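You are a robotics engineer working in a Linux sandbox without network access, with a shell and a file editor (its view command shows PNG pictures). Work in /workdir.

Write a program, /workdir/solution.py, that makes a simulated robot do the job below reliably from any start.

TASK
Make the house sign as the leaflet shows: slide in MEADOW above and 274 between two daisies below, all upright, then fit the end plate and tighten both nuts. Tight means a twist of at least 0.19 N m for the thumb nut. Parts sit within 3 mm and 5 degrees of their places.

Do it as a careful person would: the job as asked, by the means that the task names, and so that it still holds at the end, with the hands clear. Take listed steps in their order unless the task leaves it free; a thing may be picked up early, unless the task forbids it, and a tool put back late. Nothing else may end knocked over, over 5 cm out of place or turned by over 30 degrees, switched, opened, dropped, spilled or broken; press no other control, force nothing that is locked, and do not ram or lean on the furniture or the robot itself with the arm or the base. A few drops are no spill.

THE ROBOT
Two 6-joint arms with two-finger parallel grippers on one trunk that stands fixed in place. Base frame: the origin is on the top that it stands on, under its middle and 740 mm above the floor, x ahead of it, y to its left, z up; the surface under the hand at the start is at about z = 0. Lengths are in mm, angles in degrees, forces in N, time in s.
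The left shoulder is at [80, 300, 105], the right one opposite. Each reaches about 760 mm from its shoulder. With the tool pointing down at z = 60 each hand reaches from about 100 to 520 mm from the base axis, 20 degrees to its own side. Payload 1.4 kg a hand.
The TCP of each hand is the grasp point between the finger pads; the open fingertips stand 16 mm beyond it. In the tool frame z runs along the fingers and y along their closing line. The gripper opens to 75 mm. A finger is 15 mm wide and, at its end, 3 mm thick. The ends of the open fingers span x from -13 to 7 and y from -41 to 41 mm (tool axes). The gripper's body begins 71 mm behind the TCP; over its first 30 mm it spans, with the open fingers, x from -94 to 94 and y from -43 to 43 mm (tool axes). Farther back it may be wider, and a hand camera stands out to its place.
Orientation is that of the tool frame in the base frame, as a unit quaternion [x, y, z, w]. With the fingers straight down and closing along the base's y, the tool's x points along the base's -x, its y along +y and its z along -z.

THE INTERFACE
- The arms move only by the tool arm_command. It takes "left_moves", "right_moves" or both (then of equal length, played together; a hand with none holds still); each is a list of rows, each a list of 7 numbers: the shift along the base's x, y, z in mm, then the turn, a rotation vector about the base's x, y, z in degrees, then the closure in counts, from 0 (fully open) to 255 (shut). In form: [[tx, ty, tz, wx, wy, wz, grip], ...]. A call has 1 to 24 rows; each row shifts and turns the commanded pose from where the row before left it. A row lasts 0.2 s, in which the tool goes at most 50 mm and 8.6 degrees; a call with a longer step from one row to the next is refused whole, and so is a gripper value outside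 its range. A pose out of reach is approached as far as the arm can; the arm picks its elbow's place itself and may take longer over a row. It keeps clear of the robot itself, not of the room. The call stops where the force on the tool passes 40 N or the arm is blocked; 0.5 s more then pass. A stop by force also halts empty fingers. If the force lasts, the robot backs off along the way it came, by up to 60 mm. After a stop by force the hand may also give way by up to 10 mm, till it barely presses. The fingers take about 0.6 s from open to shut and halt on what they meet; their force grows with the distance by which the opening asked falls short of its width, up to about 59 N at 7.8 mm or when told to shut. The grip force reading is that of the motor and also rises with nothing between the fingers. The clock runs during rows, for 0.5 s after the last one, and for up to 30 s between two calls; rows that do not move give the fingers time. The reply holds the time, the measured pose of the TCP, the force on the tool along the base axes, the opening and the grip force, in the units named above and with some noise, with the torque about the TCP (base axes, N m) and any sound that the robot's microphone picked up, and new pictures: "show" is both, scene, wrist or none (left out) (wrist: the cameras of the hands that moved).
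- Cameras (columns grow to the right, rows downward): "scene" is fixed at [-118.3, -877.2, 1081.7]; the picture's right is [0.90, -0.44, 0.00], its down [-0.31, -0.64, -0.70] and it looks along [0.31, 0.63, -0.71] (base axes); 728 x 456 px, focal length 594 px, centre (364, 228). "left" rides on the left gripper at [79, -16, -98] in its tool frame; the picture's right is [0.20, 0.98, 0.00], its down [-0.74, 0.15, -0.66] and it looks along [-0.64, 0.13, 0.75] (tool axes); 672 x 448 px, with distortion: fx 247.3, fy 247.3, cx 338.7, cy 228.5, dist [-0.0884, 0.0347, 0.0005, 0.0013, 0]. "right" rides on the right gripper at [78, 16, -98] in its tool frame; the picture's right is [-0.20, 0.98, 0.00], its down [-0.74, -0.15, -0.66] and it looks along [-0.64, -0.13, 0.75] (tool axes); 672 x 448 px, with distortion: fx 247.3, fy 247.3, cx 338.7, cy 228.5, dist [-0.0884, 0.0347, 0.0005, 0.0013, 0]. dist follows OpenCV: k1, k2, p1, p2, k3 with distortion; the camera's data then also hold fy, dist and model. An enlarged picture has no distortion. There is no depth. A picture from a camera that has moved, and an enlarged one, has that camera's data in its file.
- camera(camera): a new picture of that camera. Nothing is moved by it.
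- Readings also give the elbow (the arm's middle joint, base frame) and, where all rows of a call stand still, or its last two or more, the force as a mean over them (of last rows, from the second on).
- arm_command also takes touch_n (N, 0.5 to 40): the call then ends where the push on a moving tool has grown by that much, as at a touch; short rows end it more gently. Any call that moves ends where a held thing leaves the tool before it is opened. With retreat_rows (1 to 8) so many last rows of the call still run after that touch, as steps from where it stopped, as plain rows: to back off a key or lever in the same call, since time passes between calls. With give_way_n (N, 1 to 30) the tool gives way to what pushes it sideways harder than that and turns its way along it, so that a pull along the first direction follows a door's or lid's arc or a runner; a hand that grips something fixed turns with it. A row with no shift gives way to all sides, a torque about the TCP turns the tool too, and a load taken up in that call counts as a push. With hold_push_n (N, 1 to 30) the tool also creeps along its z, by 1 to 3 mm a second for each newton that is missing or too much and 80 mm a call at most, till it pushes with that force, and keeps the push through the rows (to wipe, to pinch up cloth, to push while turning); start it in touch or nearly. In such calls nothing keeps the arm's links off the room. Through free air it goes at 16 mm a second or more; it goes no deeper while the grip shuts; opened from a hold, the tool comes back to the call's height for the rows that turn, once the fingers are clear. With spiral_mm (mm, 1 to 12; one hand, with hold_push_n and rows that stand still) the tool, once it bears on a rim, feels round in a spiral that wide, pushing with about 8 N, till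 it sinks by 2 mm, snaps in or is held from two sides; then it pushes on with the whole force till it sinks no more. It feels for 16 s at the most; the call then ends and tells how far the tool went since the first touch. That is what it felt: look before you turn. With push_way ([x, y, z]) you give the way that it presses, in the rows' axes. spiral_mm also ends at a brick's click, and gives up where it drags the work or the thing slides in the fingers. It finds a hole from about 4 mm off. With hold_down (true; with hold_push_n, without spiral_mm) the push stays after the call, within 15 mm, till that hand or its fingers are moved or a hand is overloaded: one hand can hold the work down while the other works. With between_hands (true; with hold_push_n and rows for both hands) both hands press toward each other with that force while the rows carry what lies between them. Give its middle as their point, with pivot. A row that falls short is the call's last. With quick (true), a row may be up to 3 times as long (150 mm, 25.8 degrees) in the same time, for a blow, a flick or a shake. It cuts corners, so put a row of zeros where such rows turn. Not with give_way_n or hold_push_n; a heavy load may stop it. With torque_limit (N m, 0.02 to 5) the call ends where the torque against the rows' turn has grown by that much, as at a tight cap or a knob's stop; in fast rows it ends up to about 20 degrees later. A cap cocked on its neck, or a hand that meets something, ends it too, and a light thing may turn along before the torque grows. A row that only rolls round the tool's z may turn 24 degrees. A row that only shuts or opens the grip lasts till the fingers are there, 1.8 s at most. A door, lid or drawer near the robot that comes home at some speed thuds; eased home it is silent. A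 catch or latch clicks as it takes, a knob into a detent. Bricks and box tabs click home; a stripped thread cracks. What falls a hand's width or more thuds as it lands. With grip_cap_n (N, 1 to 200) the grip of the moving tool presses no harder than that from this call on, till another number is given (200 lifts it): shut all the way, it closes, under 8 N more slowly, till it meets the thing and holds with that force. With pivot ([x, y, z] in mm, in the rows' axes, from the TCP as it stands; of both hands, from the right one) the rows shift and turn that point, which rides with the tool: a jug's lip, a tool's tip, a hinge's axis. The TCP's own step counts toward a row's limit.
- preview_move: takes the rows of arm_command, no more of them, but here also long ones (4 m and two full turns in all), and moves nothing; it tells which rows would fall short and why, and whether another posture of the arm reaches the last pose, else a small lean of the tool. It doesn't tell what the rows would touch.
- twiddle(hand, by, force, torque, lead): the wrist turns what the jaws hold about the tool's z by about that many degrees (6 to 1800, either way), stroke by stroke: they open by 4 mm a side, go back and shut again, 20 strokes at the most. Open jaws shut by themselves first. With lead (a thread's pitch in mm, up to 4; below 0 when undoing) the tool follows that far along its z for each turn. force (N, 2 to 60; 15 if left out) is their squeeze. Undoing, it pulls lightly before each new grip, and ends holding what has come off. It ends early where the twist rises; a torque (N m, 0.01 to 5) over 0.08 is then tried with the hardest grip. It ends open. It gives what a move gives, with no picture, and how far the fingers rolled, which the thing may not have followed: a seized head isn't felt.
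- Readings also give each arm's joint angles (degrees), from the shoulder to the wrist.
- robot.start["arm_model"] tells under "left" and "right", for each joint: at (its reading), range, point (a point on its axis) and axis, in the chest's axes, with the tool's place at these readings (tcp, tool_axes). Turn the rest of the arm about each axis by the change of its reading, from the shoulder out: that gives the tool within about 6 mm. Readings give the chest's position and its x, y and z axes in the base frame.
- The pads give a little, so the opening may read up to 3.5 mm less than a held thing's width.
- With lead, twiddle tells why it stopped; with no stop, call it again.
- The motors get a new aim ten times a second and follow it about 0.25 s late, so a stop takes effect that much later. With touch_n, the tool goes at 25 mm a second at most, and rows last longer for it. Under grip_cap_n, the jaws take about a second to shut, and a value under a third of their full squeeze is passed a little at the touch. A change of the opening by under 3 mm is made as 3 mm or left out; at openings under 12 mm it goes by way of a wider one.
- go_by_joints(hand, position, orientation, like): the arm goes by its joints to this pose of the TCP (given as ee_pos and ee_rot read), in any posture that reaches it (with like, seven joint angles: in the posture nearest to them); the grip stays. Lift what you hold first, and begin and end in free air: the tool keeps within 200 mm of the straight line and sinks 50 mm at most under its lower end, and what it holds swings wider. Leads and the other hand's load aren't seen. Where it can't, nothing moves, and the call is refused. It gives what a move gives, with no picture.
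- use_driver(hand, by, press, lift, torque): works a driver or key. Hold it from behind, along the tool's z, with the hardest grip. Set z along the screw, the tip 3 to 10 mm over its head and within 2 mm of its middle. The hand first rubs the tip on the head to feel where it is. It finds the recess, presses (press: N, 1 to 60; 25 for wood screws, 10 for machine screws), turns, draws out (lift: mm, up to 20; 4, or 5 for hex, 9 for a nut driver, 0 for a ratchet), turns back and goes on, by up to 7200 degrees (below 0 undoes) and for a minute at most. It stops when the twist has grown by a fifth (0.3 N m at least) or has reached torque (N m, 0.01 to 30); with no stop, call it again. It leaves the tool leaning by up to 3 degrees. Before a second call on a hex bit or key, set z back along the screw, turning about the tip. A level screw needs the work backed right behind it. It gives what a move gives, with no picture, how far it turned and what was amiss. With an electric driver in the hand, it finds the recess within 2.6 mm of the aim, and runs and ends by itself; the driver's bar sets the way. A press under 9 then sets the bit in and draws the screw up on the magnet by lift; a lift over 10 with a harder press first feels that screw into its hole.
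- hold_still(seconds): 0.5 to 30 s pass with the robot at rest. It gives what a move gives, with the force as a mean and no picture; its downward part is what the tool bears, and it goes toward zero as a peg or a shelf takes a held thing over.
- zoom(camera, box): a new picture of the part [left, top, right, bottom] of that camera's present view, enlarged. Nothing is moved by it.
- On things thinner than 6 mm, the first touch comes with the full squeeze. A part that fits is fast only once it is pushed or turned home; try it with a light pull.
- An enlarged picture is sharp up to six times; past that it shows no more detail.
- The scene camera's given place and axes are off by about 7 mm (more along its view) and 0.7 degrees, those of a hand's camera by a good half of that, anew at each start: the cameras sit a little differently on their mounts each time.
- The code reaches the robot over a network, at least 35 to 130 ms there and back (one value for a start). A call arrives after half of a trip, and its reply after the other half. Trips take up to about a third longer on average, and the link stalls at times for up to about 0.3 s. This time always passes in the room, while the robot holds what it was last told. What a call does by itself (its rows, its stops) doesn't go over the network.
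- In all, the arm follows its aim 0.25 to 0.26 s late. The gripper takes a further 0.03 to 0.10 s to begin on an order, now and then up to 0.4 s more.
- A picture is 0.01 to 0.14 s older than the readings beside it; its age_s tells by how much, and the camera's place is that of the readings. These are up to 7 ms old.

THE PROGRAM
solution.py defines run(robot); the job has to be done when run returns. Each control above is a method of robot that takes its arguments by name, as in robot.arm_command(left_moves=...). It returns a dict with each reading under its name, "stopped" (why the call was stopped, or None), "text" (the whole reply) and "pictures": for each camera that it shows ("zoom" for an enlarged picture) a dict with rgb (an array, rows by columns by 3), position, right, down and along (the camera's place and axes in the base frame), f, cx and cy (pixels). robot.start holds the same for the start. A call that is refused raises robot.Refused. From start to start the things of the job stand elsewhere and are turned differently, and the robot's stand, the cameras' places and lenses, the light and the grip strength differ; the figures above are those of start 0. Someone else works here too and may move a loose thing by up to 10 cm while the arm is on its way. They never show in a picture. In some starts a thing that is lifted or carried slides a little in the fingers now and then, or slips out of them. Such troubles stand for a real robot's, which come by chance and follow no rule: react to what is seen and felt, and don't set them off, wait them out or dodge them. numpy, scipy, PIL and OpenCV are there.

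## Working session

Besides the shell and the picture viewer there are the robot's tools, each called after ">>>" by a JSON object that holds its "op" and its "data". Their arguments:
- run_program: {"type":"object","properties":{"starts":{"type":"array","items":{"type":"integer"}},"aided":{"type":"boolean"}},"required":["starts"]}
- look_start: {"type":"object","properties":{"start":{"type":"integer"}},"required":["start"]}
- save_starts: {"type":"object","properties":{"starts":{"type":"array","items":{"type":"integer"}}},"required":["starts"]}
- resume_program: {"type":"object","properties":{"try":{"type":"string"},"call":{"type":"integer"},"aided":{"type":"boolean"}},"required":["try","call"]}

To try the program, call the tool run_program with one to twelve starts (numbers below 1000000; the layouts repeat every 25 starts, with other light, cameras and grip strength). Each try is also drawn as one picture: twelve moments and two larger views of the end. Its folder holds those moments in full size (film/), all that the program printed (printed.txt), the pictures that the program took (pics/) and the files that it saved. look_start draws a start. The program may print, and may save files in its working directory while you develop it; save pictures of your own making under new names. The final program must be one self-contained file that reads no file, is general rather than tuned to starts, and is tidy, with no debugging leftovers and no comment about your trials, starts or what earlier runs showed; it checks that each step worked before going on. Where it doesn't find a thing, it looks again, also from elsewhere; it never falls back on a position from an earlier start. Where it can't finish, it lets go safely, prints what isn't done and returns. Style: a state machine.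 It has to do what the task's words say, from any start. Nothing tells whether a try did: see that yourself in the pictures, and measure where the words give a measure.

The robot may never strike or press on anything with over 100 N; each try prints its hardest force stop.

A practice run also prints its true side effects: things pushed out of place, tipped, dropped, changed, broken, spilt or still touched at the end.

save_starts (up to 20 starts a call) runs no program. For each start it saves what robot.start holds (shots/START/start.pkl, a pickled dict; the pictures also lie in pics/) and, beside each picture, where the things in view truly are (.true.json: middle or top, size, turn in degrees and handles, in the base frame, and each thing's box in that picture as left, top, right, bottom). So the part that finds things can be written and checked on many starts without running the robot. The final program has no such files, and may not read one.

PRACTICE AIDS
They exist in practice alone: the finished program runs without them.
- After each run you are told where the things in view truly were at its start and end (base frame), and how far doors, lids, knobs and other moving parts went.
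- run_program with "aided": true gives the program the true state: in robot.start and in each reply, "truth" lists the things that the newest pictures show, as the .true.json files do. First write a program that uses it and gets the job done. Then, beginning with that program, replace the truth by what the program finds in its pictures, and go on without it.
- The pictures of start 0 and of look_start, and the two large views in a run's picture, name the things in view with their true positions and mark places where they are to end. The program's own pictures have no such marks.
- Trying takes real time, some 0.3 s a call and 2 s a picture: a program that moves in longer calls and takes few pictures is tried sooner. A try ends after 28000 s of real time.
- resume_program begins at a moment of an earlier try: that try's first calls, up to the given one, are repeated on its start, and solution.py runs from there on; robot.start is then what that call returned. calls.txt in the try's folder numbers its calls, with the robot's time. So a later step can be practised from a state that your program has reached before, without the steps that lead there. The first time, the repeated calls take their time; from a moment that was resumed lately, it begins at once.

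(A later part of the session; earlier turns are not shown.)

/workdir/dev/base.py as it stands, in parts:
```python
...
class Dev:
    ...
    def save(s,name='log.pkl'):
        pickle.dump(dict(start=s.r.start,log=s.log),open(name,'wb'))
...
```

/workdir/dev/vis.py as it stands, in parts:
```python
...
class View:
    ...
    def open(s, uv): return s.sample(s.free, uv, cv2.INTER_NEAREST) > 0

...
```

>>> {"op": "run_program", "data": {"starts": [500,501,502,503,504]}}

```text
start 500: the program ran to its end; ended at 1207 s after 749 calls; force stops 0; side effects: none; picture: runs/056_start500/film.png
truly, at the start (base frame, mm): slate sign frame middle [258.0, 13.0, 19.0], turned -180.0 degrees; letter m tile middle [425.0, -220.0, 4.0], turned -133.0 degrees; letter e tile middle [183.0, 236.0, 4.0], turned -132.0 degrees; letter a tile middle [275.0, 332.0, 4.0], turned -2.0 degrees; letter d tile middle [271.0, -296.0, 4.0], turned -57.0 degrees; letter o tile middle [311.0, 402.0, 4.0], turned -103.0 degrees; letter w tile middle [227.0, -409.0, 4.0], turned 10.0 degrees; daisy tile middle [293.0, 198.0, 4.0], turned -149.0 degrees; number two tile middle [425.0, -320.0, 4.0], turned 136.0 degrees; number seven tile middle [557.0, 396.0, 4.0], turned 90.0 degrees; number four tile middle [556.0, -284.0, 4.0], turned 155.0 degrees; daisy tile middle [264.0, -195.0, 4.0], turned -87.0 degrees; end plate middle [463.0, 84.0, 10.0], turned 1.0 degrees; thumb nut middle [399.0, 227.0, 7.0], turned 91.0 degrees; thumb nut middle [348.0, -146.0, 7.0], turned -90.0 degrees; number five tile middle [369.0, 330.0, 4.0], turned -94.0 degrees
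truly, at the end (base frame, mm): slate sign frame middle [258.0, 13.0, 19.0], turned -180.0 degrees; letter m tile middle [346.0, -19.0, 18.0], turned -180.0 degrees; letter e tile middle [311.0, -19.0, 18.0], turned -180.0 degrees; letter a tile middle [276.0, -19.0, 18.0], turned -180.0 degrees; letter d tile middle [241.0, -20.0, 18.0], turned -180.0 degrees; letter o tile middle [207.0, -20.0, 18.0], turned -180.0 degrees; letter w tile middle [172.0, -20.0, 18.0], turned -180.0 degrees; daisy tile middle [342.0, 47.0, 18.0], turned -180.0 degrees; number two tile middle [300.0, 47.0, 18.0], turned -180.0 degrees; number seven tile middle [259.0, 46.0, 18.0], turned -180.0 degrees; number four tile middle [217.0, 47.0, 18.0], turned -180.0 degrees; daisy tile middle [175.0, 47.0, 18.0], turned -180.0 degrees; end plate middle [126.0, 13.0, 28.0], turned 0.0 degrees; thumb nut middle [127.0, 80.0, 32.0], turned 19.0 degrees; thumb nut middle [127.0, -54.0, 32.0], turned -72.0 degrees; sail picture tile middle [274.0, -567.0, 5.0], turned -85.0 degrees
The sign is assembled and both nuts are tight.

start 501: the program ran to its end; ended at 1232 s after 749 calls; force stops 0; side effects: none; picture: runs/056_start501/film.png
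truly, at the start (base frame, mm): slate sign frame middle [285.0, 283.0, 19.0], turned -88.0 degrees; letter m tile middle [242.0, -103.0, 4.0], turned 83.0 degrees; letter e tile middle [156.0, 544.0, 4.0], turned 36.0 degrees; letter a tile middle [431.0, 530.0, 4.0], turned 101.0 degrees; letter d tile middle [363.0, 3.0, 4.0], turned -175.0 degrees; letter o tile middle [73.0, 641.0, 4.0], turned 49.0 degrees; letter w tile middle [134.0, 228.0, 4.0], turned 17.0 degrees; daisy tile middle [518.0, 566.0, 4.0], turned 26.0 degrees; number two tile middle [249.0, 45.0, 4.0], turned -59.0 degrees; number seven tile middle [328.0, 551.0, 4.0], turned 10.0 degrees; number four tile middle [40.0, 131.0, 4.0], turned 0.0 degrees; daisy tile middle [405.0, -126.0, 4.0], turned -5.0 degrees; end plate middle [430.0, 292.0, 10.0], turned -180.0 degrees; thumb nut middle [329.0, 489.0, 7.0], turned -76.0 degrees; thumb nut middle [451.0, 157.0, 7.0], turned -124.0 degrees; cloud picture tile middle [412.0, -267.0, 5.0], turned -177.0 degrees
truly, at the end (base frame, mm): slate sign frame middle [286.0, 284.0, 19.0], turned -88.0 degrees; letter m tile middle [315.0, 373.0, 18.0], turned -88.0 degrees; letter e tile middle [317.0, 338.0, 18.0], turned -88.0 degrees; letter a tile middle [318.0, 303.0, 18.0], turned -88.0 degrees; letter d tile middle [319.0, 268.0, 18.0], turned -88.0 degrees; letter o tile middle [321.0, 234.0, 18.0], turned -88.0 degrees; letter w tile middle [322.0, 199.0, 18.0], turned -88.0 degrees; daisy tile middle [256.0, 200.0, 18.0], turned -88.0 degrees; number two tile middle [251.0, 325.0, 18.0], turned -88.0 degrees; number seven tile middle [252.0, 283.0, 18.0], turned -88.0 degrees; number four tile middle [254.0, 242.0, 18.0], turned -88.0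 degrees; daisy tile middle [249.0, 367.0, 18.0], turned -88.0 degrees; end plate middle [290.0, 152.0, 28.0], turned 92.0 degrees; thumb nut middle [357.0, 155.0, 32.0], turned 109.0 degrees; thumb nut middle [223.0, 150.0, 32.0], turned -18.0 degrees; pennant picture tile middle [224.0, -455.0, 5.0], turned -94.0 degrees
The sign is assembled and both nuts are tight.

start 502: the program ran to its end; ended at 1191 s after 815 calls; force stops 0; side effects: none; picture: runs/056_start502/film.png
truly, at the start (base frame, mm): slate sign frame middle [329.0, 104.0, 19.0], turned -89.0 degrees; letter m tile middle [150.0, 28.0, 4.0], turned 35.0 degrees; letter e tile middle [187.0, 323.0, 4.0], turned -75.0 degrees; letter a tile middle [453.0, 377.0, 4.0], turned -3.0 degrees; letter d tile middle [581.0, -130.0, 4.0], turned -125.0 degrees; letter w tile middle [192.0, 114.0, 4.0], turned -27.0 degrees; daisy tile middle [482.0, 476.0, 4.0], turned -97.0 degrees; number two tile middle [364.0, -182.0, 4.0], turned -112.0 degrees; number seven tile middle [93.0, 154.0, 4.0], turned -153.0 degrees; number four tile middle [400.0, -284.0, 4.0], turned 2.0 degrees; daisy tile middle [182.0, -230.0, 4.0], turned 1.0 degrees; end plate middle [461.0, 135.0, 10.0], turned 0.0 degrees; thumb nut middle [429.0, 299.0, 7.0], turned -84.0 degrees; thumb nut middle [497.0, -47.0, 7.0], turned -89.0 degrees; number five tile middle [369.0, 430.0, 4.0], turned -94.0 degrees; sun picture tile middle [368.0, -467.0, 5.0], turned 2.0 degrees
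truly, at the end (base frame, mm): slate sign frame middle [329.0, 104.0, 19.0], turned -89.0 degrees; letter m tile middle [361.0, 193.0, 18.0], turned -89.0 degrees; letter e tile middle [361.0, 158.0, 18.0], turned -89.0 degrees; letter a tile middle [362.0, 123.0, 18.0], turned -89.0 degrees; letter d tile middle [363.0, 88.0, 18.0], turned -89.0 degrees; letter o tile middle [363.0, 53.0, 18.0], turned -89.0 degrees; letter w tile middle [364.0, 19.0, 18.0], turned -89.0 degrees; daisy tile middle [295.0, 188.0, 18.0], turned -89.0 degrees; number two tile middle [296.0, 146.0, 18.0], turned -89.0 degrees; number seven tile middle [296.0, 104.0, 18.0], turned -89.0 degrees; number four tile middle [297.0, 62.0, 18.0], turned -89.0 degrees; daisy tile middle [298.0, 20.0, 18.0], turned -89.0 degrees; end plate middle [331.0, -28.0, 28.0], turned 91.0 degrees; thumb nut middle [399.0, -26.0, 32.0], turned 112.0 degrees; thumb nut middle [265.0, -29.0, 32.0], turned -111.0 degrees; sail picture tile middle [274.0, -467.0, 5.0], turned -85.0 degrees
The sign is assembled and both nuts are tight.

start 503: the program ran to its end; ended at 1211 s after 778 calls; force stops 0; side effects: none; picture: runs/056_start503/film.png
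truly, at the start (base frame, mm): slate sign frame middle [332.0, 151.0, 19.0], turned 86.0 degrees; letter m tile middle [97.0, 41.0, 4.0], turned -150.0 degrees; letter e tile middle [396.0, 458.0, 4.0], turned -18.0 degrees; letter a tile middle [494.0, 379.0, 4.0], turned -94.0 degrees; letter d tile middle [471.0, -13.0, 4.0], turned -131.0 degrees; letter o tile middle [96.0, 514.0, 4.0], turned -57.0 degrees; letter w tile middle [183.0, -121.0, 4.0], turned -6.0 degrees; daisy tile middle [486.0, 509.0, 4.0], turned 49.0 degrees; number two tile middle [381.0, -231.0, 4.0], turned -172.0 degrees; number seven tile middle [208.0, 435.0, 4.0], turned 47.0 degrees; number four tile middle [568.0, -60.0, 4.0], turned -175.0 degrees; daisy tile middle [453.0, -130.0, 4.0], turned -132.0 degrees; end plate middle [492.0, 207.0, 10.0], turned -1.0 degrees; thumb nut middle [467.0, 314.0, 7.0], turned -88.0 degrees; thumb nut middle [517.0, 61.0, 7.0], turned -92.0 degrees; sun picture tile middle [368.0, -367.0, 5.0], turned 2.0 degrees
truly, at the end (base frame, mm): slate sign frame middle [332.0, 151.0, 19.0], turned 86.0 degrees; letter o tile middle [303.0, 204.0, 18.0], turned 86.0 degrees; letter w tile middle [305.0, 239.0, 18.0], turned 86.0 degrees; daisy tile middle [360.0, 65.0, 18.0], turned 86.0 degrees; number two tile middle [363.0, 106.0, 18.0], turned 86.0 degrees; number seven tile middle [366.0, 148.0, 18.0], turned 86.0 degrees; daisy tile middle [371.0, 232.0, 18.0], turned 86.0 degrees; end plate middle [341.0, 283.0, 28.0], turned 86.0 degrees; thumb nut middle [274.0, 286.0, 32.0], turned 152.0 degrees; thumb nut middle [407.0, 278.0, 32.0], turned -159.0 degrees; pennant picture tile middle [274.0, -555.0, 5.0], turned -94.0 degrees; goldfish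 picture tile middle [274.0, -461.0, 5.0], turned 177.0 degrees; number five tile middle [369.0, 530.0, 4.0], turned -94.0 degrees; lighthouse picture tile middle [368.0, -555.0, 5.0], turned -4.0 degrees; starfish picture tile middle [368.0, -461.0, 5.0], turned -93.0 degrees; sail picture tile middle [274.0, -367.0, 5.0], turned -85.0 degrees
The sign is assembled and both nuts are tight.

start 504: the program ran to its end; ended at 1254 s after 908 calls; force stops 0; side effects: none; picture: runs/056_start504/film.png
truly, at the start (base frame, mm): slate sign frame middle [254.0, 320.0, 19.0], turned -109.0 degrees; letter m tile middle [468.0, 90.0, 4.0], turned -159.0 degrees; letter e tile middle [133.0, 567.0, 4.0], turned 162.0 degrees; letter a tile middle [436.0, 707.0, 4.0], turned 75.0 degrees; letter d tile middle [496.0, 13.0, 4.0], turned -100.0 degrees; letter o tile middle [211.0, 596.0, 4.0], turned -30.0 degrees; letter w tile middle [287.0, 59.0, 4.0], turned 43.0 degrees; daisy tile middle [549.0, 674.0, 4.0], turned 78.0 degrees; number two tile middle [370.0, -15.0, 4.0], turned 151.0 degrees; number seven tile middle [457.0, 599.0, 4.0], turned 97.0 degrees; number four tile middle [177.0, 59.0, 4.0], turned -115.0 degrees; daisy tile middle [522.0, -87.0, 4.0], turned -134.0 degrees; end plate middle [470.0, 293.0, 10.0], turned -13.0 degrees; thumb nut middle [445.0, 480.0, 7.0], turned 46.0 degrees; thumb nut middle [494.0, 158.0, 7.0], turned 158.0 degrees; sun picture tile middle [368.0, -267.0, 5.0], turned 2.0 degrees
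truly, at the end (base frame, mm): slate sign frame middle [254.0, 320.0, 19.0], turned -109.0 degrees; letter m tile middle [314.0, 393.0, 18.0], turned -109.0 degrees; letter e tile middle [303.0, 360.0, 18.0], turned -109.0 degrees; letter a tile middle [292.0, 327.0, 18.0], turned -109.0 degrees; letter d tile middle [281.0, 294.0, 18.0], turned -109.0 degrees; letter o tile middle [269.0, 261.0, 18.0], turned -109.0 degrees; letter w tile middle [258.0, 228.0, 18.0], turned -109.0 degrees; daisy tile middle [195.0, 253.0, 18.0], turned -109.0 degrees; number two tile middle [237.0, 372.0, 18.0], turned -109.0 degrees; number seven tile middle [223.0, 332.0, 18.0], turned -109.0 degrees; number four tile middle [209.0, 293.0, 18.0], turned -109.0 degrees; daisy tile middle [251.0, 411.0, 18.0], turned -109.0 degrees; end plate middle [211.0, 196.0, 28.0], turned -109.0 degrees; thumb nut middle [275.0, 175.0, 32.0], turned 56.0 degrees; thumb nut middle [148.0, 218.0, 32.0], turned -147.0 degrees; pennant picture tile middle [274.0, -455.0, 5.0], turned -94.0 degrees
The sign is assembled and both nuts are tight.
```

View /workdir/runs/056_start503/film.png

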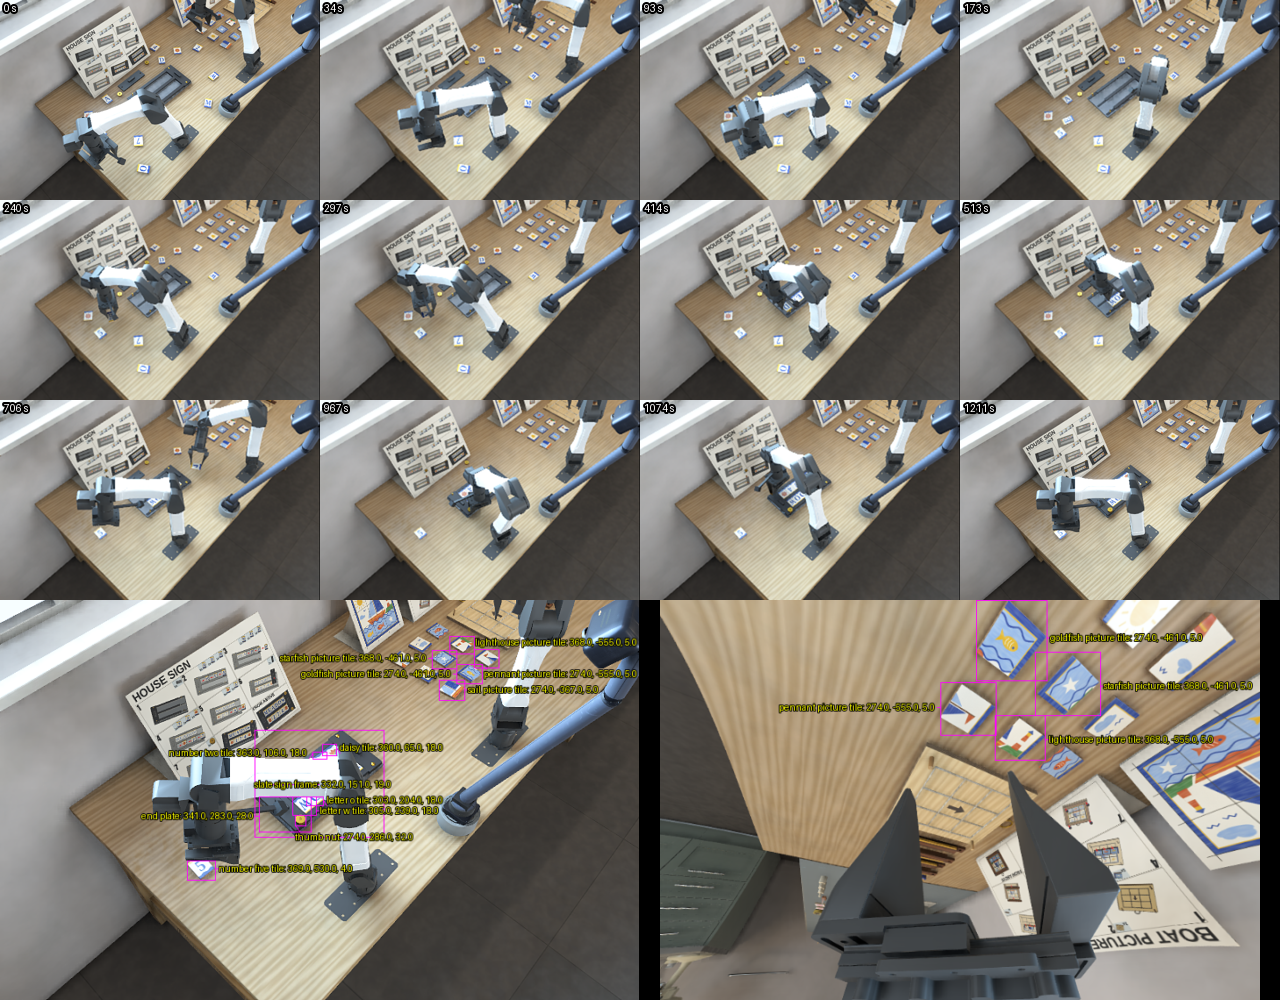

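```bash
cd /workdir; md5sum solution.py
```

```text
8c90a36ab9bd5483d8bef617d1551695  solution.py
```

```bash
cd /workdir; md5sum solution.py; wc -l solution.py; ls runs | tail -8
```

```text
8c90a36ab9bd5483d8bef617d1551695  solution.py
2466 solution.py
055_start387
055_start412
055_start437
056_start500
056_start501
056_start502
056_start503
056_start504
```

>>> {"op": "run_program", "data": {"starts": [505,506,507,508,509]}}

```text
start 505: the program ran to its end; ended at 1078 s after 705 calls; force stops 0; side effects: none; picture: runs/057_start505/film.png
truly, at the start (base frame, mm): slate sign frame middle [343.0, 158.0, 19.0], turned -90.0 degrees; letter m tile middle [121.0, 140.0, 4.0], turned -7.0 degrees; letter e tile middle [180.0, 276.0, 4.0], turned -156.0 degrees; letter a tile middle [340.0, 388.0, 4.0], turned 118.0 degrees; letter d tile middle [270.0, -158.0, 4.0], turned -63.0 degrees; letter o tile middle [463.0, 505.0, 4.0], turned -114.0 degrees; letter w tile middle [136.0, 50.0, 4.0], turned 137.0 degrees; daisy tile middle [502.0, 607.0, 4.0], turned -83.0 degrees; number two tile middle [404.0, -72.0, 4.0], turned 96.0 degrees; number seven tile middle [185.0, 393.0, 4.0], turned 131.0 degrees; number four tile middle [420.0, -178.0, 4.0], turned 153.0 degrees; daisy tile middle [176.0, -127.0, 4.0], turned -135.0 degrees; end plate middle [490.0, 202.0, 10.0], turned 0.0 degrees; thumb nut middle [462.0, 404.0, 7.0], turned 130.0 degrees; thumb nut middle [465.0, 0.0, 7.0], turned 76.0 degrees; sun picture tile middle [368.0, -367.0, 5.0], turned 2.0 degrees
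truly, at the end (base frame, mm): slate sign frame middle [344.0, 158.0, 19.0], turned -90.0 degrees; letter m tile middle [377.0, 246.0, 18.0], turned -90.0 degrees; letter e tile middle [378.0, 211.0, 18.0], turned -90.0 degrees; letter a tile middle [378.0, 177.0, 18.0], turned -90.0 degrees; letter d tile middle [378.0, 142.0, 18.0], turned -90.0 degrees; daisy tile middle [311.0, 75.0, 18.0], turned -90.0 degrees; number two tile middle [311.0, 201.0, 18.0], turned -90.0 degrees; number seven tile middle [312.0, 159.0, 18.0], turned -90.0 degrees; daisy tile middle [311.0, 243.0, 18.0], turned -90.0 degrees; end plate middle [345.0, 26.0, 28.0], turned 90.0 degrees; thumb nut middle [277.0, 27.0, 32.0], turned 14.0 degrees; sun picture tile middle [368.0, -367.0, 5.0], turned 2.0 degrees; sail picture tile middle [274.0, -367.0, 5.0], turned -85.0 degrees; starfish picture tile middle [368.0, -461.0, 5.0], turned -93.0 degrees; goldfish picture tile middle [274.0, -461.0, 5.0], turned 177.0 degrees; number five tile middle [369.0, 530.0, 4.0], turned -94.0 degrees
The sign is assembled and both nuts are tight.

start 506: the program ran to its end; ended at 1244 s after 810 calls; force stops 0; side effects: none; picture: runs/057_start506/film.png
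truly, at the start (base frame, mm): slate sign frame middle [232.0, 33.0, 19.0], turned -176.0 degrees; letter m tile middle [323.0, -414.0, 4.0], turned 32.0 degrees; letter e tile middle [183.0, 177.0, 4.0], turned -40.0 degrees; letter a tile middle [540.0, 369.0, 4.0], turned -80.0 degrees; letter d tile middle [477.0, -420.0, 4.0], turned -33.0 degrees; letter o tile middle [215.0, 280.0, 4.0], turned -126.0 degrees; letter w tile middle [154.0, -138.0, 4.0], turned -86.0 degrees; daisy tile middle [540.0, 286.0, 4.0], turned 126.0 degrees; number two tile middle [354.0, -157.0, 4.0], turned -91.0 degrees; number seven tile middle [434.0, 251.0, 4.0], turned 65.0 degrees; number four tile middle [450.0, -225.0, 4.0], turned -47.0 degrees; daisy tile middle [277.0, -237.0, 4.0], turned 69.0 degrees; end plate middle [460.0, -1.0, 10.0], turned -13.0 degrees; thumb nut middle [440.0, 145.0, 7.0], turned -57.0 degrees; thumb nut middle [457.0, -131.0, 7.0], turned 150.0 degrees; number five tile middle [369.0, 330.0, 4.0], turned -94.0 degrees
truly, at the end (base frame, mm): slate sign frame middle [232.0, 33.0, 19.0], turned -176.0 degrees; letter m tile middle [322.0, 7.0, 18.0], turned -176.0 degrees; letter e tile middle [287.0, 5.0, 18.0], turned -176.0 degrees; letter a tile middle [252.0, 2.0, 18.0], turned -176.0 degrees; letter d tile middle [218.0, 0.0, 18.0], turned -176.0 degrees; letter o tile middle [183.0, -3.0, 18.0], turned -176.0 degrees; letter w tile middle [148.0, -5.0, 18.0], turned -176.0 degrees; daisy tile middle [147.0, 60.0, 18.0], turned -176.0 degrees; number two tile middle [272.0, 69.0, 18.0], turned -176.0 degrees; number seven tile middle [230.0, 66.0, 18.0], turned -176.0 degrees; number four tile middle [189.0, 63.0, 18.0], turned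 -176.0 degrees; daisy tile middle [314.0, 72.0, 18.0], turned -176.0 degrees; end plate middle [101.0, 25.0, 28.0], turned 3.0 degrees; thumb nut middle [96.0, 91.0, 32.0], turned -134.0 degrees; thumb nut middle [105.0, -42.0, 32.0], turned 114.0 degrees; sail picture tile middle [274.0, -567.0, 5.0], turned -85.0 degrees
The sign is assembled and both nuts are tight.

start 507: the program ran to its end; ended at 1328 s after 884 calls; force stops 0; side effects: none; picture: runs/057_start507/film.png
truly, at the start (base frame, mm): slate sign frame middle [241.0, 78.0, 19.0], turned 158.0 degrees; letter m tile middle [322.0, -251.0, 4.0], turned 99.0 degrees; letter e tile middle [182.0, 312.0, 4.0], turned 68.0 degrees; letter a tile middle [441.0, 405.0, 4.0], turned 79.0 degrees; letter d tile middle [253.0, -158.0, 4.0], turned -119.0 degrees; letter o tile middle [591.0, 316.0, 4.0], turned -18.0 degrees; letter w tile middle [325.0, -412.0, 4.0], turned -4.0 degrees; daisy tile middle [400.0, 261.0, 4.0], turned 8.0 degrees; number two tile middle [346.0, -161.0, 4.0], turned -159.0 degrees; number seven tile middle [487.0, 205.0, 4.0], turned -75.0 degrees; number four tile middle [616.0, -259.0, 4.0], turned 44.0 degrees; daisy tile middle [440.0, -302.0, 4.0], turned -63.0 degrees; end plate middle [471.0, -8.0, 10.0], turned -5.0 degrees; thumb nut middle [472.0, 109.0, 7.0], turned -36.0 degrees; thumb nut middle [472.0, -173.0, 7.0], turned -116.0 degrees; number five tile middle [369.0, 330.0, 4.0], turned -94.0 degrees
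truly, at the end (base frame, mm): slate sign frame middle [241.0, 78.0, 19.0], turned 158.0 degrees; letter m tile middle [310.0, 14.0, 18.0], turned 158.0 degrees; letter e tile middle [278.0, 27.0, 18.0], turned 158.0 degrees; letter a tile middle [245.0, 40.0, 18.0], turned 158.0 degrees; letter d tile middle [213.0, 54.0, 18.0], turned 158.0 degrees; letter o tile middle [181.0, 66.0, 18.0], turned 158.0 degrees; letter w tile middle [149.0, 80.0, 18.0], turned 158.0 degrees; daisy tile middle [332.0, 76.0, 18.0], turned 158.0 degrees; number two tile middle [293.0, 92.0, 18.0], turned 158.0 degrees; number seven tile middle [254.0, 108.0, 18.0], turned 158.0 degrees; number four tile middle [216.0, 124.0, 18.0], turned 158.0 degrees; daisy tile middle [177.0, 140.0, 18.0], turned 158.0 degrees; end plate middle [119.0, 128.0, 28.0], turned 158.0 degrees; thumb nut middle [145.0, 189.0, 32.0], turned -57.0 degrees; thumb nut middle [94.0, 65.0, 32.0], turned -54.0 degrees; sail picture tile middle [274.0, -567.0, 5.0], turned -85.0 degrees
The sign is assembled and both nuts are tight.

start 508: the program ran to its end; ended at 1083 s after 725 calls; force stops 0; side effects: none; picture: runs/057_start508/film.png
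truly, at the start (base frame, mm): slate sign frame middle [324.0, 210.0, 19.0], turned -90.0 degrees; letter m tile middle [237.0, -81.0, 4.0], turned -130.0 degrees; letter e tile middle [227.0, 562.0, 4.0], turned 173.0 degrees; letter a tile middle [463.0, 511.0, 4.0], turned 26.0 degrees; letter d tile middle [327.0, -224.0, 4.0], turned 107.0 degrees; letter o tile middle [177.0, 263.0, 4.0], turned -23.0 degrees; letter w tile middle [382.0, -83.0, 4.0], turned -107.0 degrees; daisy tile middle [214.0, 472.0, 4.0], turned 31.0 degrees; number two tile middle [329.0, -4.0, 4.0], turned 85.0 degrees; number seven tile middle [308.0, 613.0, 4.0], turned 17.0 degrees; number four tile middle [453.0, -158.0, 4.0], turned -79.0 degrees; daisy tile middle [195.0, 177.0, 4.0], turned -180.0 degrees; end plate middle [493.0, 206.0, 10.0], turned -172.0 degrees; thumb nut middle [444.0, 381.0, 7.0], turned -122.0 degrees; thumb nut middle [438.0, 67.0, 7.0], turned -99.0 degrees; sun picture tile middle [368.0, -367.0, 5.0], turned 2.0 degrees
truly, at the end (base frame, mm): slate sign frame middle [325.0, 210.0, 19.0], turned -90.0 degrees; letter m tile middle [357.0, 298.0, 18.0], turned -90.0 degrees; letter e tile middle [357.0, 263.0, 18.0], turned -90.0 degrees; letter a tile middle [357.0, 228.0, 18.0], turned -90.0 degrees; letter d tile middle [358.0, 194.0, 18.0], turned -90.0 degrees; letter o tile middle [358.0, 159.0, 18.0], turned -90.0 degrees; letter w tile middle [359.0, 124.0, 18.0], turned -90.0 degrees; daisy tile middle [293.0, 127.0, 18.0], turned -90.0 degrees; number two tile middle [292.0, 252.0, 18.0], turned -90.0 degrees; number seven tile middle [292.0, 211.0, 18.0], turned -90.0 degrees; number four tile middle [292.0, 169.0, 18.0], turned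 -90.0 degrees; daisy tile middle [291.0, 294.0, 18.0], turned -90.0 degrees; end plate middle [325.0, 78.0, 28.0], turned 90.0 degrees; thumb nut middle [393.0, 79.0, 32.0], turned 84.0 degrees; thumb nut middle [259.0, 78.0, 32.0], turned 33.0 degrees; pennant picture tile middle [274.0, -555.0, 5.0], turned -94.0 degrees
The sign is assembled and both nuts are tight.

start 509: the program ran to its end; ended at 1080 s after 730 calls; force stops 0; side effects: none; picture: runs/057_start509/film.png
truly, at the start (base frame, mm): slate sign frame middle [332.0, 210.0, 19.0], turned -92.0 degrees; letter m tile middle [392.0, -94.0, 4.0], turned 135.0 degrees; letter e tile middle [166.0, 263.0, 4.0], turned 173.0 degrees; letter a tile middle [318.0, 439.0, 4.0], turned 103.0 degrees; letter d tile middle [80.0, 73.0, 4.0], turned -170.0 degrees; letter o tile middle [226.0, 456.0, 4.0], turned -20.0 degrees; letter w tile middle [180.0, 137.0, 4.0], turned 132.0 degrees; daisy tile middle [649.0, 521.0, 4.0], turned 27.0 degrees; number two tile middle [117.0, -25.0, 4.0], turned -132.0 degrees; number seven tile middle [468.0, 464.0, 4.0], turned -119.0 degrees; number four tile middle [490.0, -67.0, 4.0], turned 70.0 degrees; daisy tile middle [249.0, -197.0, 4.0], turned -9.0 degrees; end plate middle [482.0, 227.0, 10.0], turned -3.0 degrees; thumb nut middle [393.0, 423.0, 7.0], turned -126.0 degrees; thumb nut middle [403.0, -4.0, 7.0], turned -131.0 degrees; sun picture tile middle [368.0, -367.0, 5.0], turned 2.0 degrees
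truly, at the end (base frame, mm): slate sign frame middle [333.0, 210.0, 19.0], turned -92.0 degrees; letter m tile middle [368.0, 297.0, 18.0], turned -92.0 degrees; letter e tile middle [368.0, 263.0, 18.0], turned -92.0 degrees; letter a tile middle [367.0, 228.0, 18.0], turned -92.0 degrees; letter d tile middle [366.0, 193.0, 18.0], turned -92.0 degrees; letter o tile middle [364.0, 158.0, 18.0], turned -92.0 degrees; letter w tile middle [364.0, 123.0, 18.0], turned -92.0 degrees; daisy tile middle [297.0, 129.0, 18.0], turned -92.0 degrees; number two tile middle [302.0, 254.0, 18.0], turned -92.0 degrees; number seven tile middle [300.0, 212.0, 18.0], turned -92.0 degrees; number four tile middle [299.0, 171.0, 18.0], turned -92.0 degrees; daisy tile middle [303.0, 296.0, 18.0], turned -92.0 degrees; end plate middle [329.0, 78.0, 28.0], turned 88.0 degrees; thumb nut middle [396.0, 77.0, 32.0], turned 88.0 degrees; thumb nut middle [262.0, 81.0, 32.0], turned -157.0 degrees; sun picture tile middle [368.0, -367.0, 5.0], turned 2.0 degrees
The sign is assembled and both nuts are tight.
```

```bash
cd /workdir; md5sum solution.py; for s in 505 506 507 508 509; do echo == $s; cat runs/057_start$s/printed.txt | tail -5; ls runs/057_start$s | head; done
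```

```text
8c90a36ab9bd5483d8bef617d1551695  solution.py
== 505
The sign is assembled and both nuts are tight.
calls.txt
film
film.png
pics
printed.txt
solution.py
== 506
The sign is assembled and both nuts are tight.
calls.txt
film
film.png
pics
printed.txt
solution.py
== 507
The sign is assembled and both nuts are tight.
calls.txt
film
film.png
pics
printed.txt
solution.py
== 508
The sign is assembled and both nuts are tight.
calls.txt
film
film.png
pics
printed.txt
solution.py
== 509
The sign is assembled and both nuts are tight.
calls.txt
film
film.png
pics
printed.txt
solution.py
```

View /workdir/runs/057_start505/film.png

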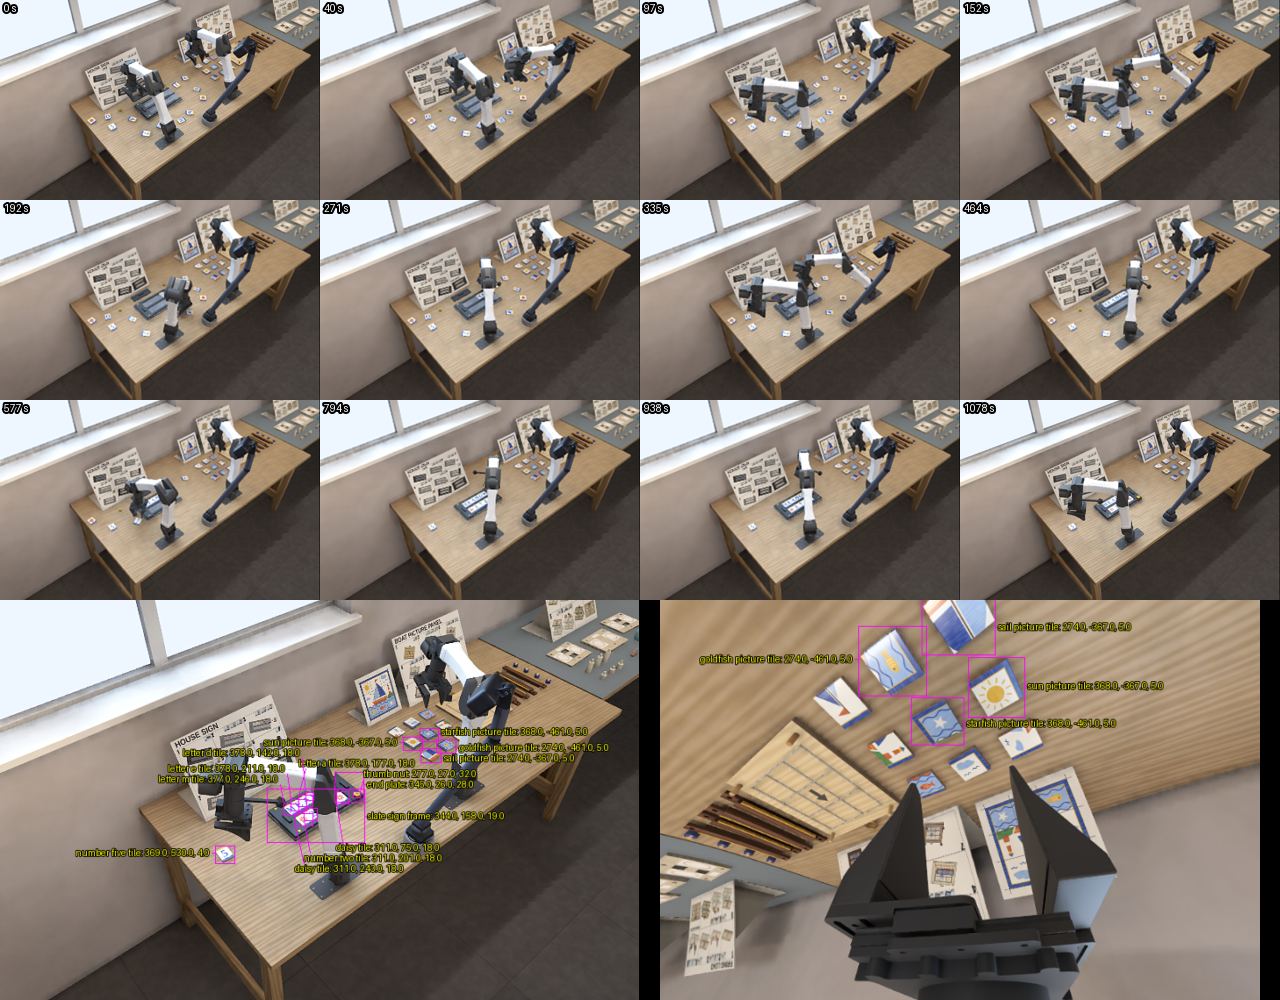

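```bash
cd /workdir; for d in runs/057_start505 runs/056_start503; do echo $d; ls $d/pics | grep png | tail -6; ls $d/film; tail -8 $d/calls.txt | cut -c1-200; done
```

```text
runs/057_start505
690_zoom.png
691_zoom.png
741_zoom.png
742_zoom.png
751_zoom.png
752_zoom.png
00_0s.png
01_40s.png
02_97s.png
03_152s.png
04_192s.png
05_271s.png
06_335s.png
07_464s.png
08_577s.png
09_794s.png
10_938s.png
11_1078s.png
698 1068.2 s arm_command
699 1069.9 s arm_command
700 1071.6 s arm_command
701 1071.7 s zoom
702 1071.9 s zoom
703 1073.0 s arm_command
704 1077.2 s arm_command
705 1078.2 s arm_command
runs/056_start503
763_zoom.png
764_zoom.png
815_zoom.png
816_zoom.png
825_zoom.png
826_zoom.png
00_0s.png
01_34s.png
02_93s.png
03_173s.png
04_240s.png
05_297s.png
06_414s.png
07_513s.png
08_706s.png
09_967s.png
10_1074s.png
11_1211s.png
771 1199.4 s arm_command
772 1200.9 s arm_command
773 1203.2 s arm_command
774 1203.3 s zoom
775 1204.0 s zoom
776 1204.8 s arm_command
777 1210.0 s arm_command
778 1211.0 s arm_command
```

```bash
cd /workdir; python - <<'E'
from PIL import Image
import glob
def sheet(d,out):
    fs=sorted(glob.glob(d+'/pics/*.png'))[-8:]
    ims=[Image.open(f).convert('RGB') for f in fs]
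    W,H=480,320
    S=Image.new('RGB',(W*4,H*2))
    for i,im in enumerate(ims):
        im.thumbnail((W,H)); S.paste(im,((i%4)*W,(i//4)*H))
    S.save(out); print(fs)
sheet('runs/057_start505','tmp/end505.png')
sheet('runs/056_start503','tmp/end503.png')
E
```

```text
['runs/057_start505/pics/682_zoom.png', 'runs/057_start505/pics/683_zoom.png', 'runs/057_start505/pics/690_zoom.png', 'runs/057_start505/pics/691_zoom.png', 'runs/057_start505/pics/741_zoom.png', 'runs/057_start505/pics/742_zoom.png', 'runs/057_start505/pics/751_zoom.png', 'runs/057_start505/pics/752_zoom.png']
['runs/056_start503/pics/751_zoom.png', 'runs/056_start503/pics/752_zoom.png', 'runs/056_start503/pics/763_zoom.png', 'runs/056_start503/pics/764_zoom.png', 'runs/056_start503/pics/815_zoom.png', 'runs/056_start503/pics/816_zoom.png', 'runs/056_start503/pics/825_zoom.png', 'runs/056_start503/pics/826_zoom.png']
```

View /workdir/tmp/end505.png

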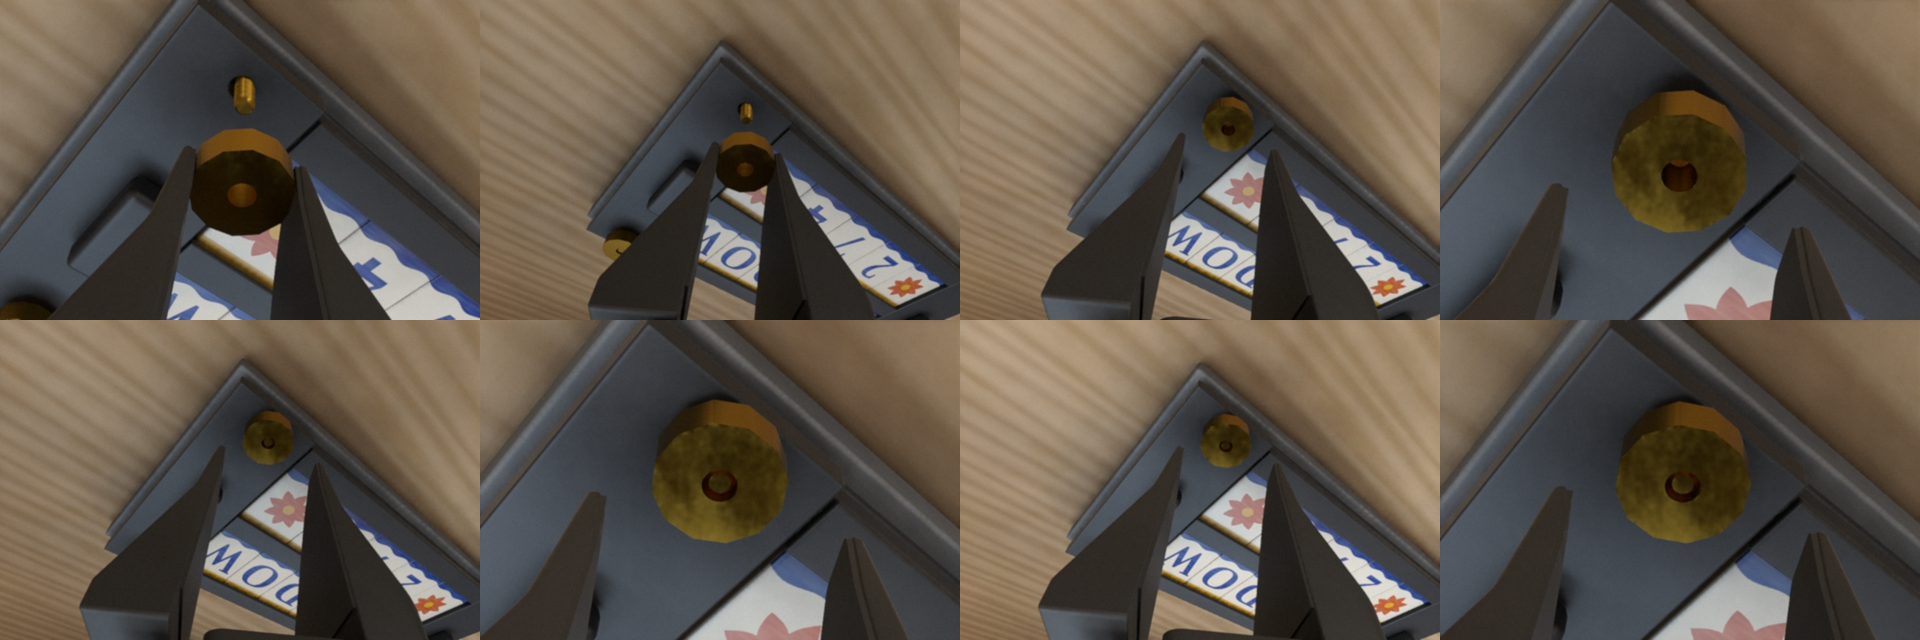

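View /workdir/tmp/end503.png

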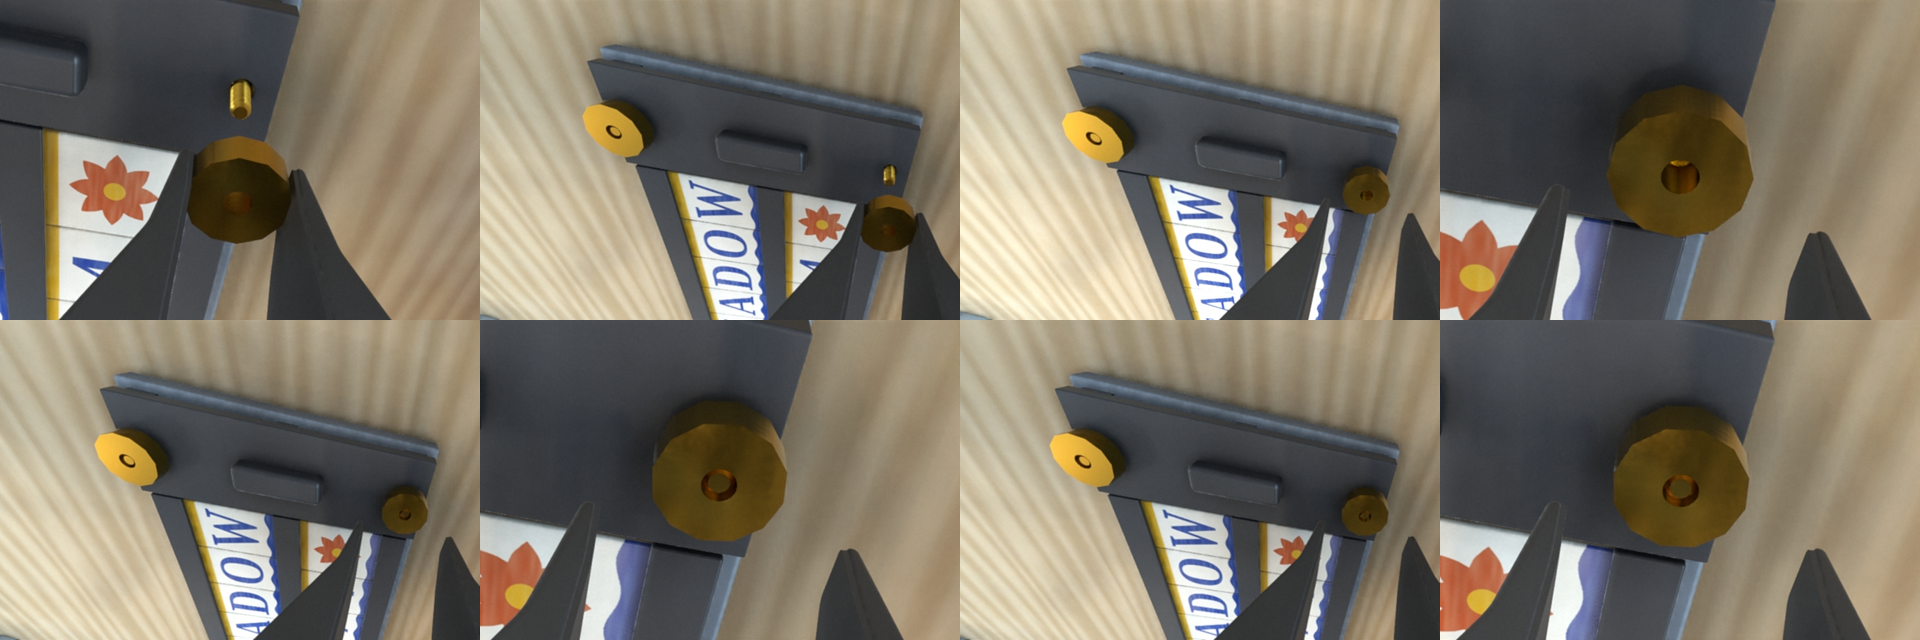

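```bash
cd /workdir; grep -n -i "tight\|torque" solution.py | head -50
```

```text
29:    """A turn has ended at its torque limit."""
178:        """Torque of gravity on each joint, N m."""
179:        links, torque = self.chain(q), np.zeros(np.shape(q))
184:                torque[..., j] += (axis[..., 1] * lever[..., 0] - axis[..., 0] * lever[..., 1]) * mass * 9.81e-3
185:        return torque
227:        torque = self.gravity(q)
228:        return np.stack([np.ones(np.shape(q)), heading, torque, heading * np.abs(torque)], -1)
268:            raise (Resisted if "torque grew" in why else Blocked)(f"the {self.name} arm stopped: {why}")
2034:FREE, STIFF, TIGHT = range(3)
2035:STIFF_TWIST, TIGHT_TWIST, FULL_TWIST = 0.25, 0.27, 0.35
2353:        """See that the nut sits on its stud, and once it feels tight, that it is down on the plate."""
2358:        if self.feel == TIGHT and (offset[2] < 3.5 or self.turned > 1800):
2360:        return self.turn_nut if self.feel == FREE else self.tighten_nut
2393:                arm.follow(pressed[::-2][::-1][1:], free=False, quick=True, torque_limit=STIFF_TWIST)
2400:    def tighten_nut(self):
2410:        return self.leave_nut(TIGHT if hardest >= TIGHT_TWIST else FREE)
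2461:            print("The sign is assembled and both nuts are tight.")
```

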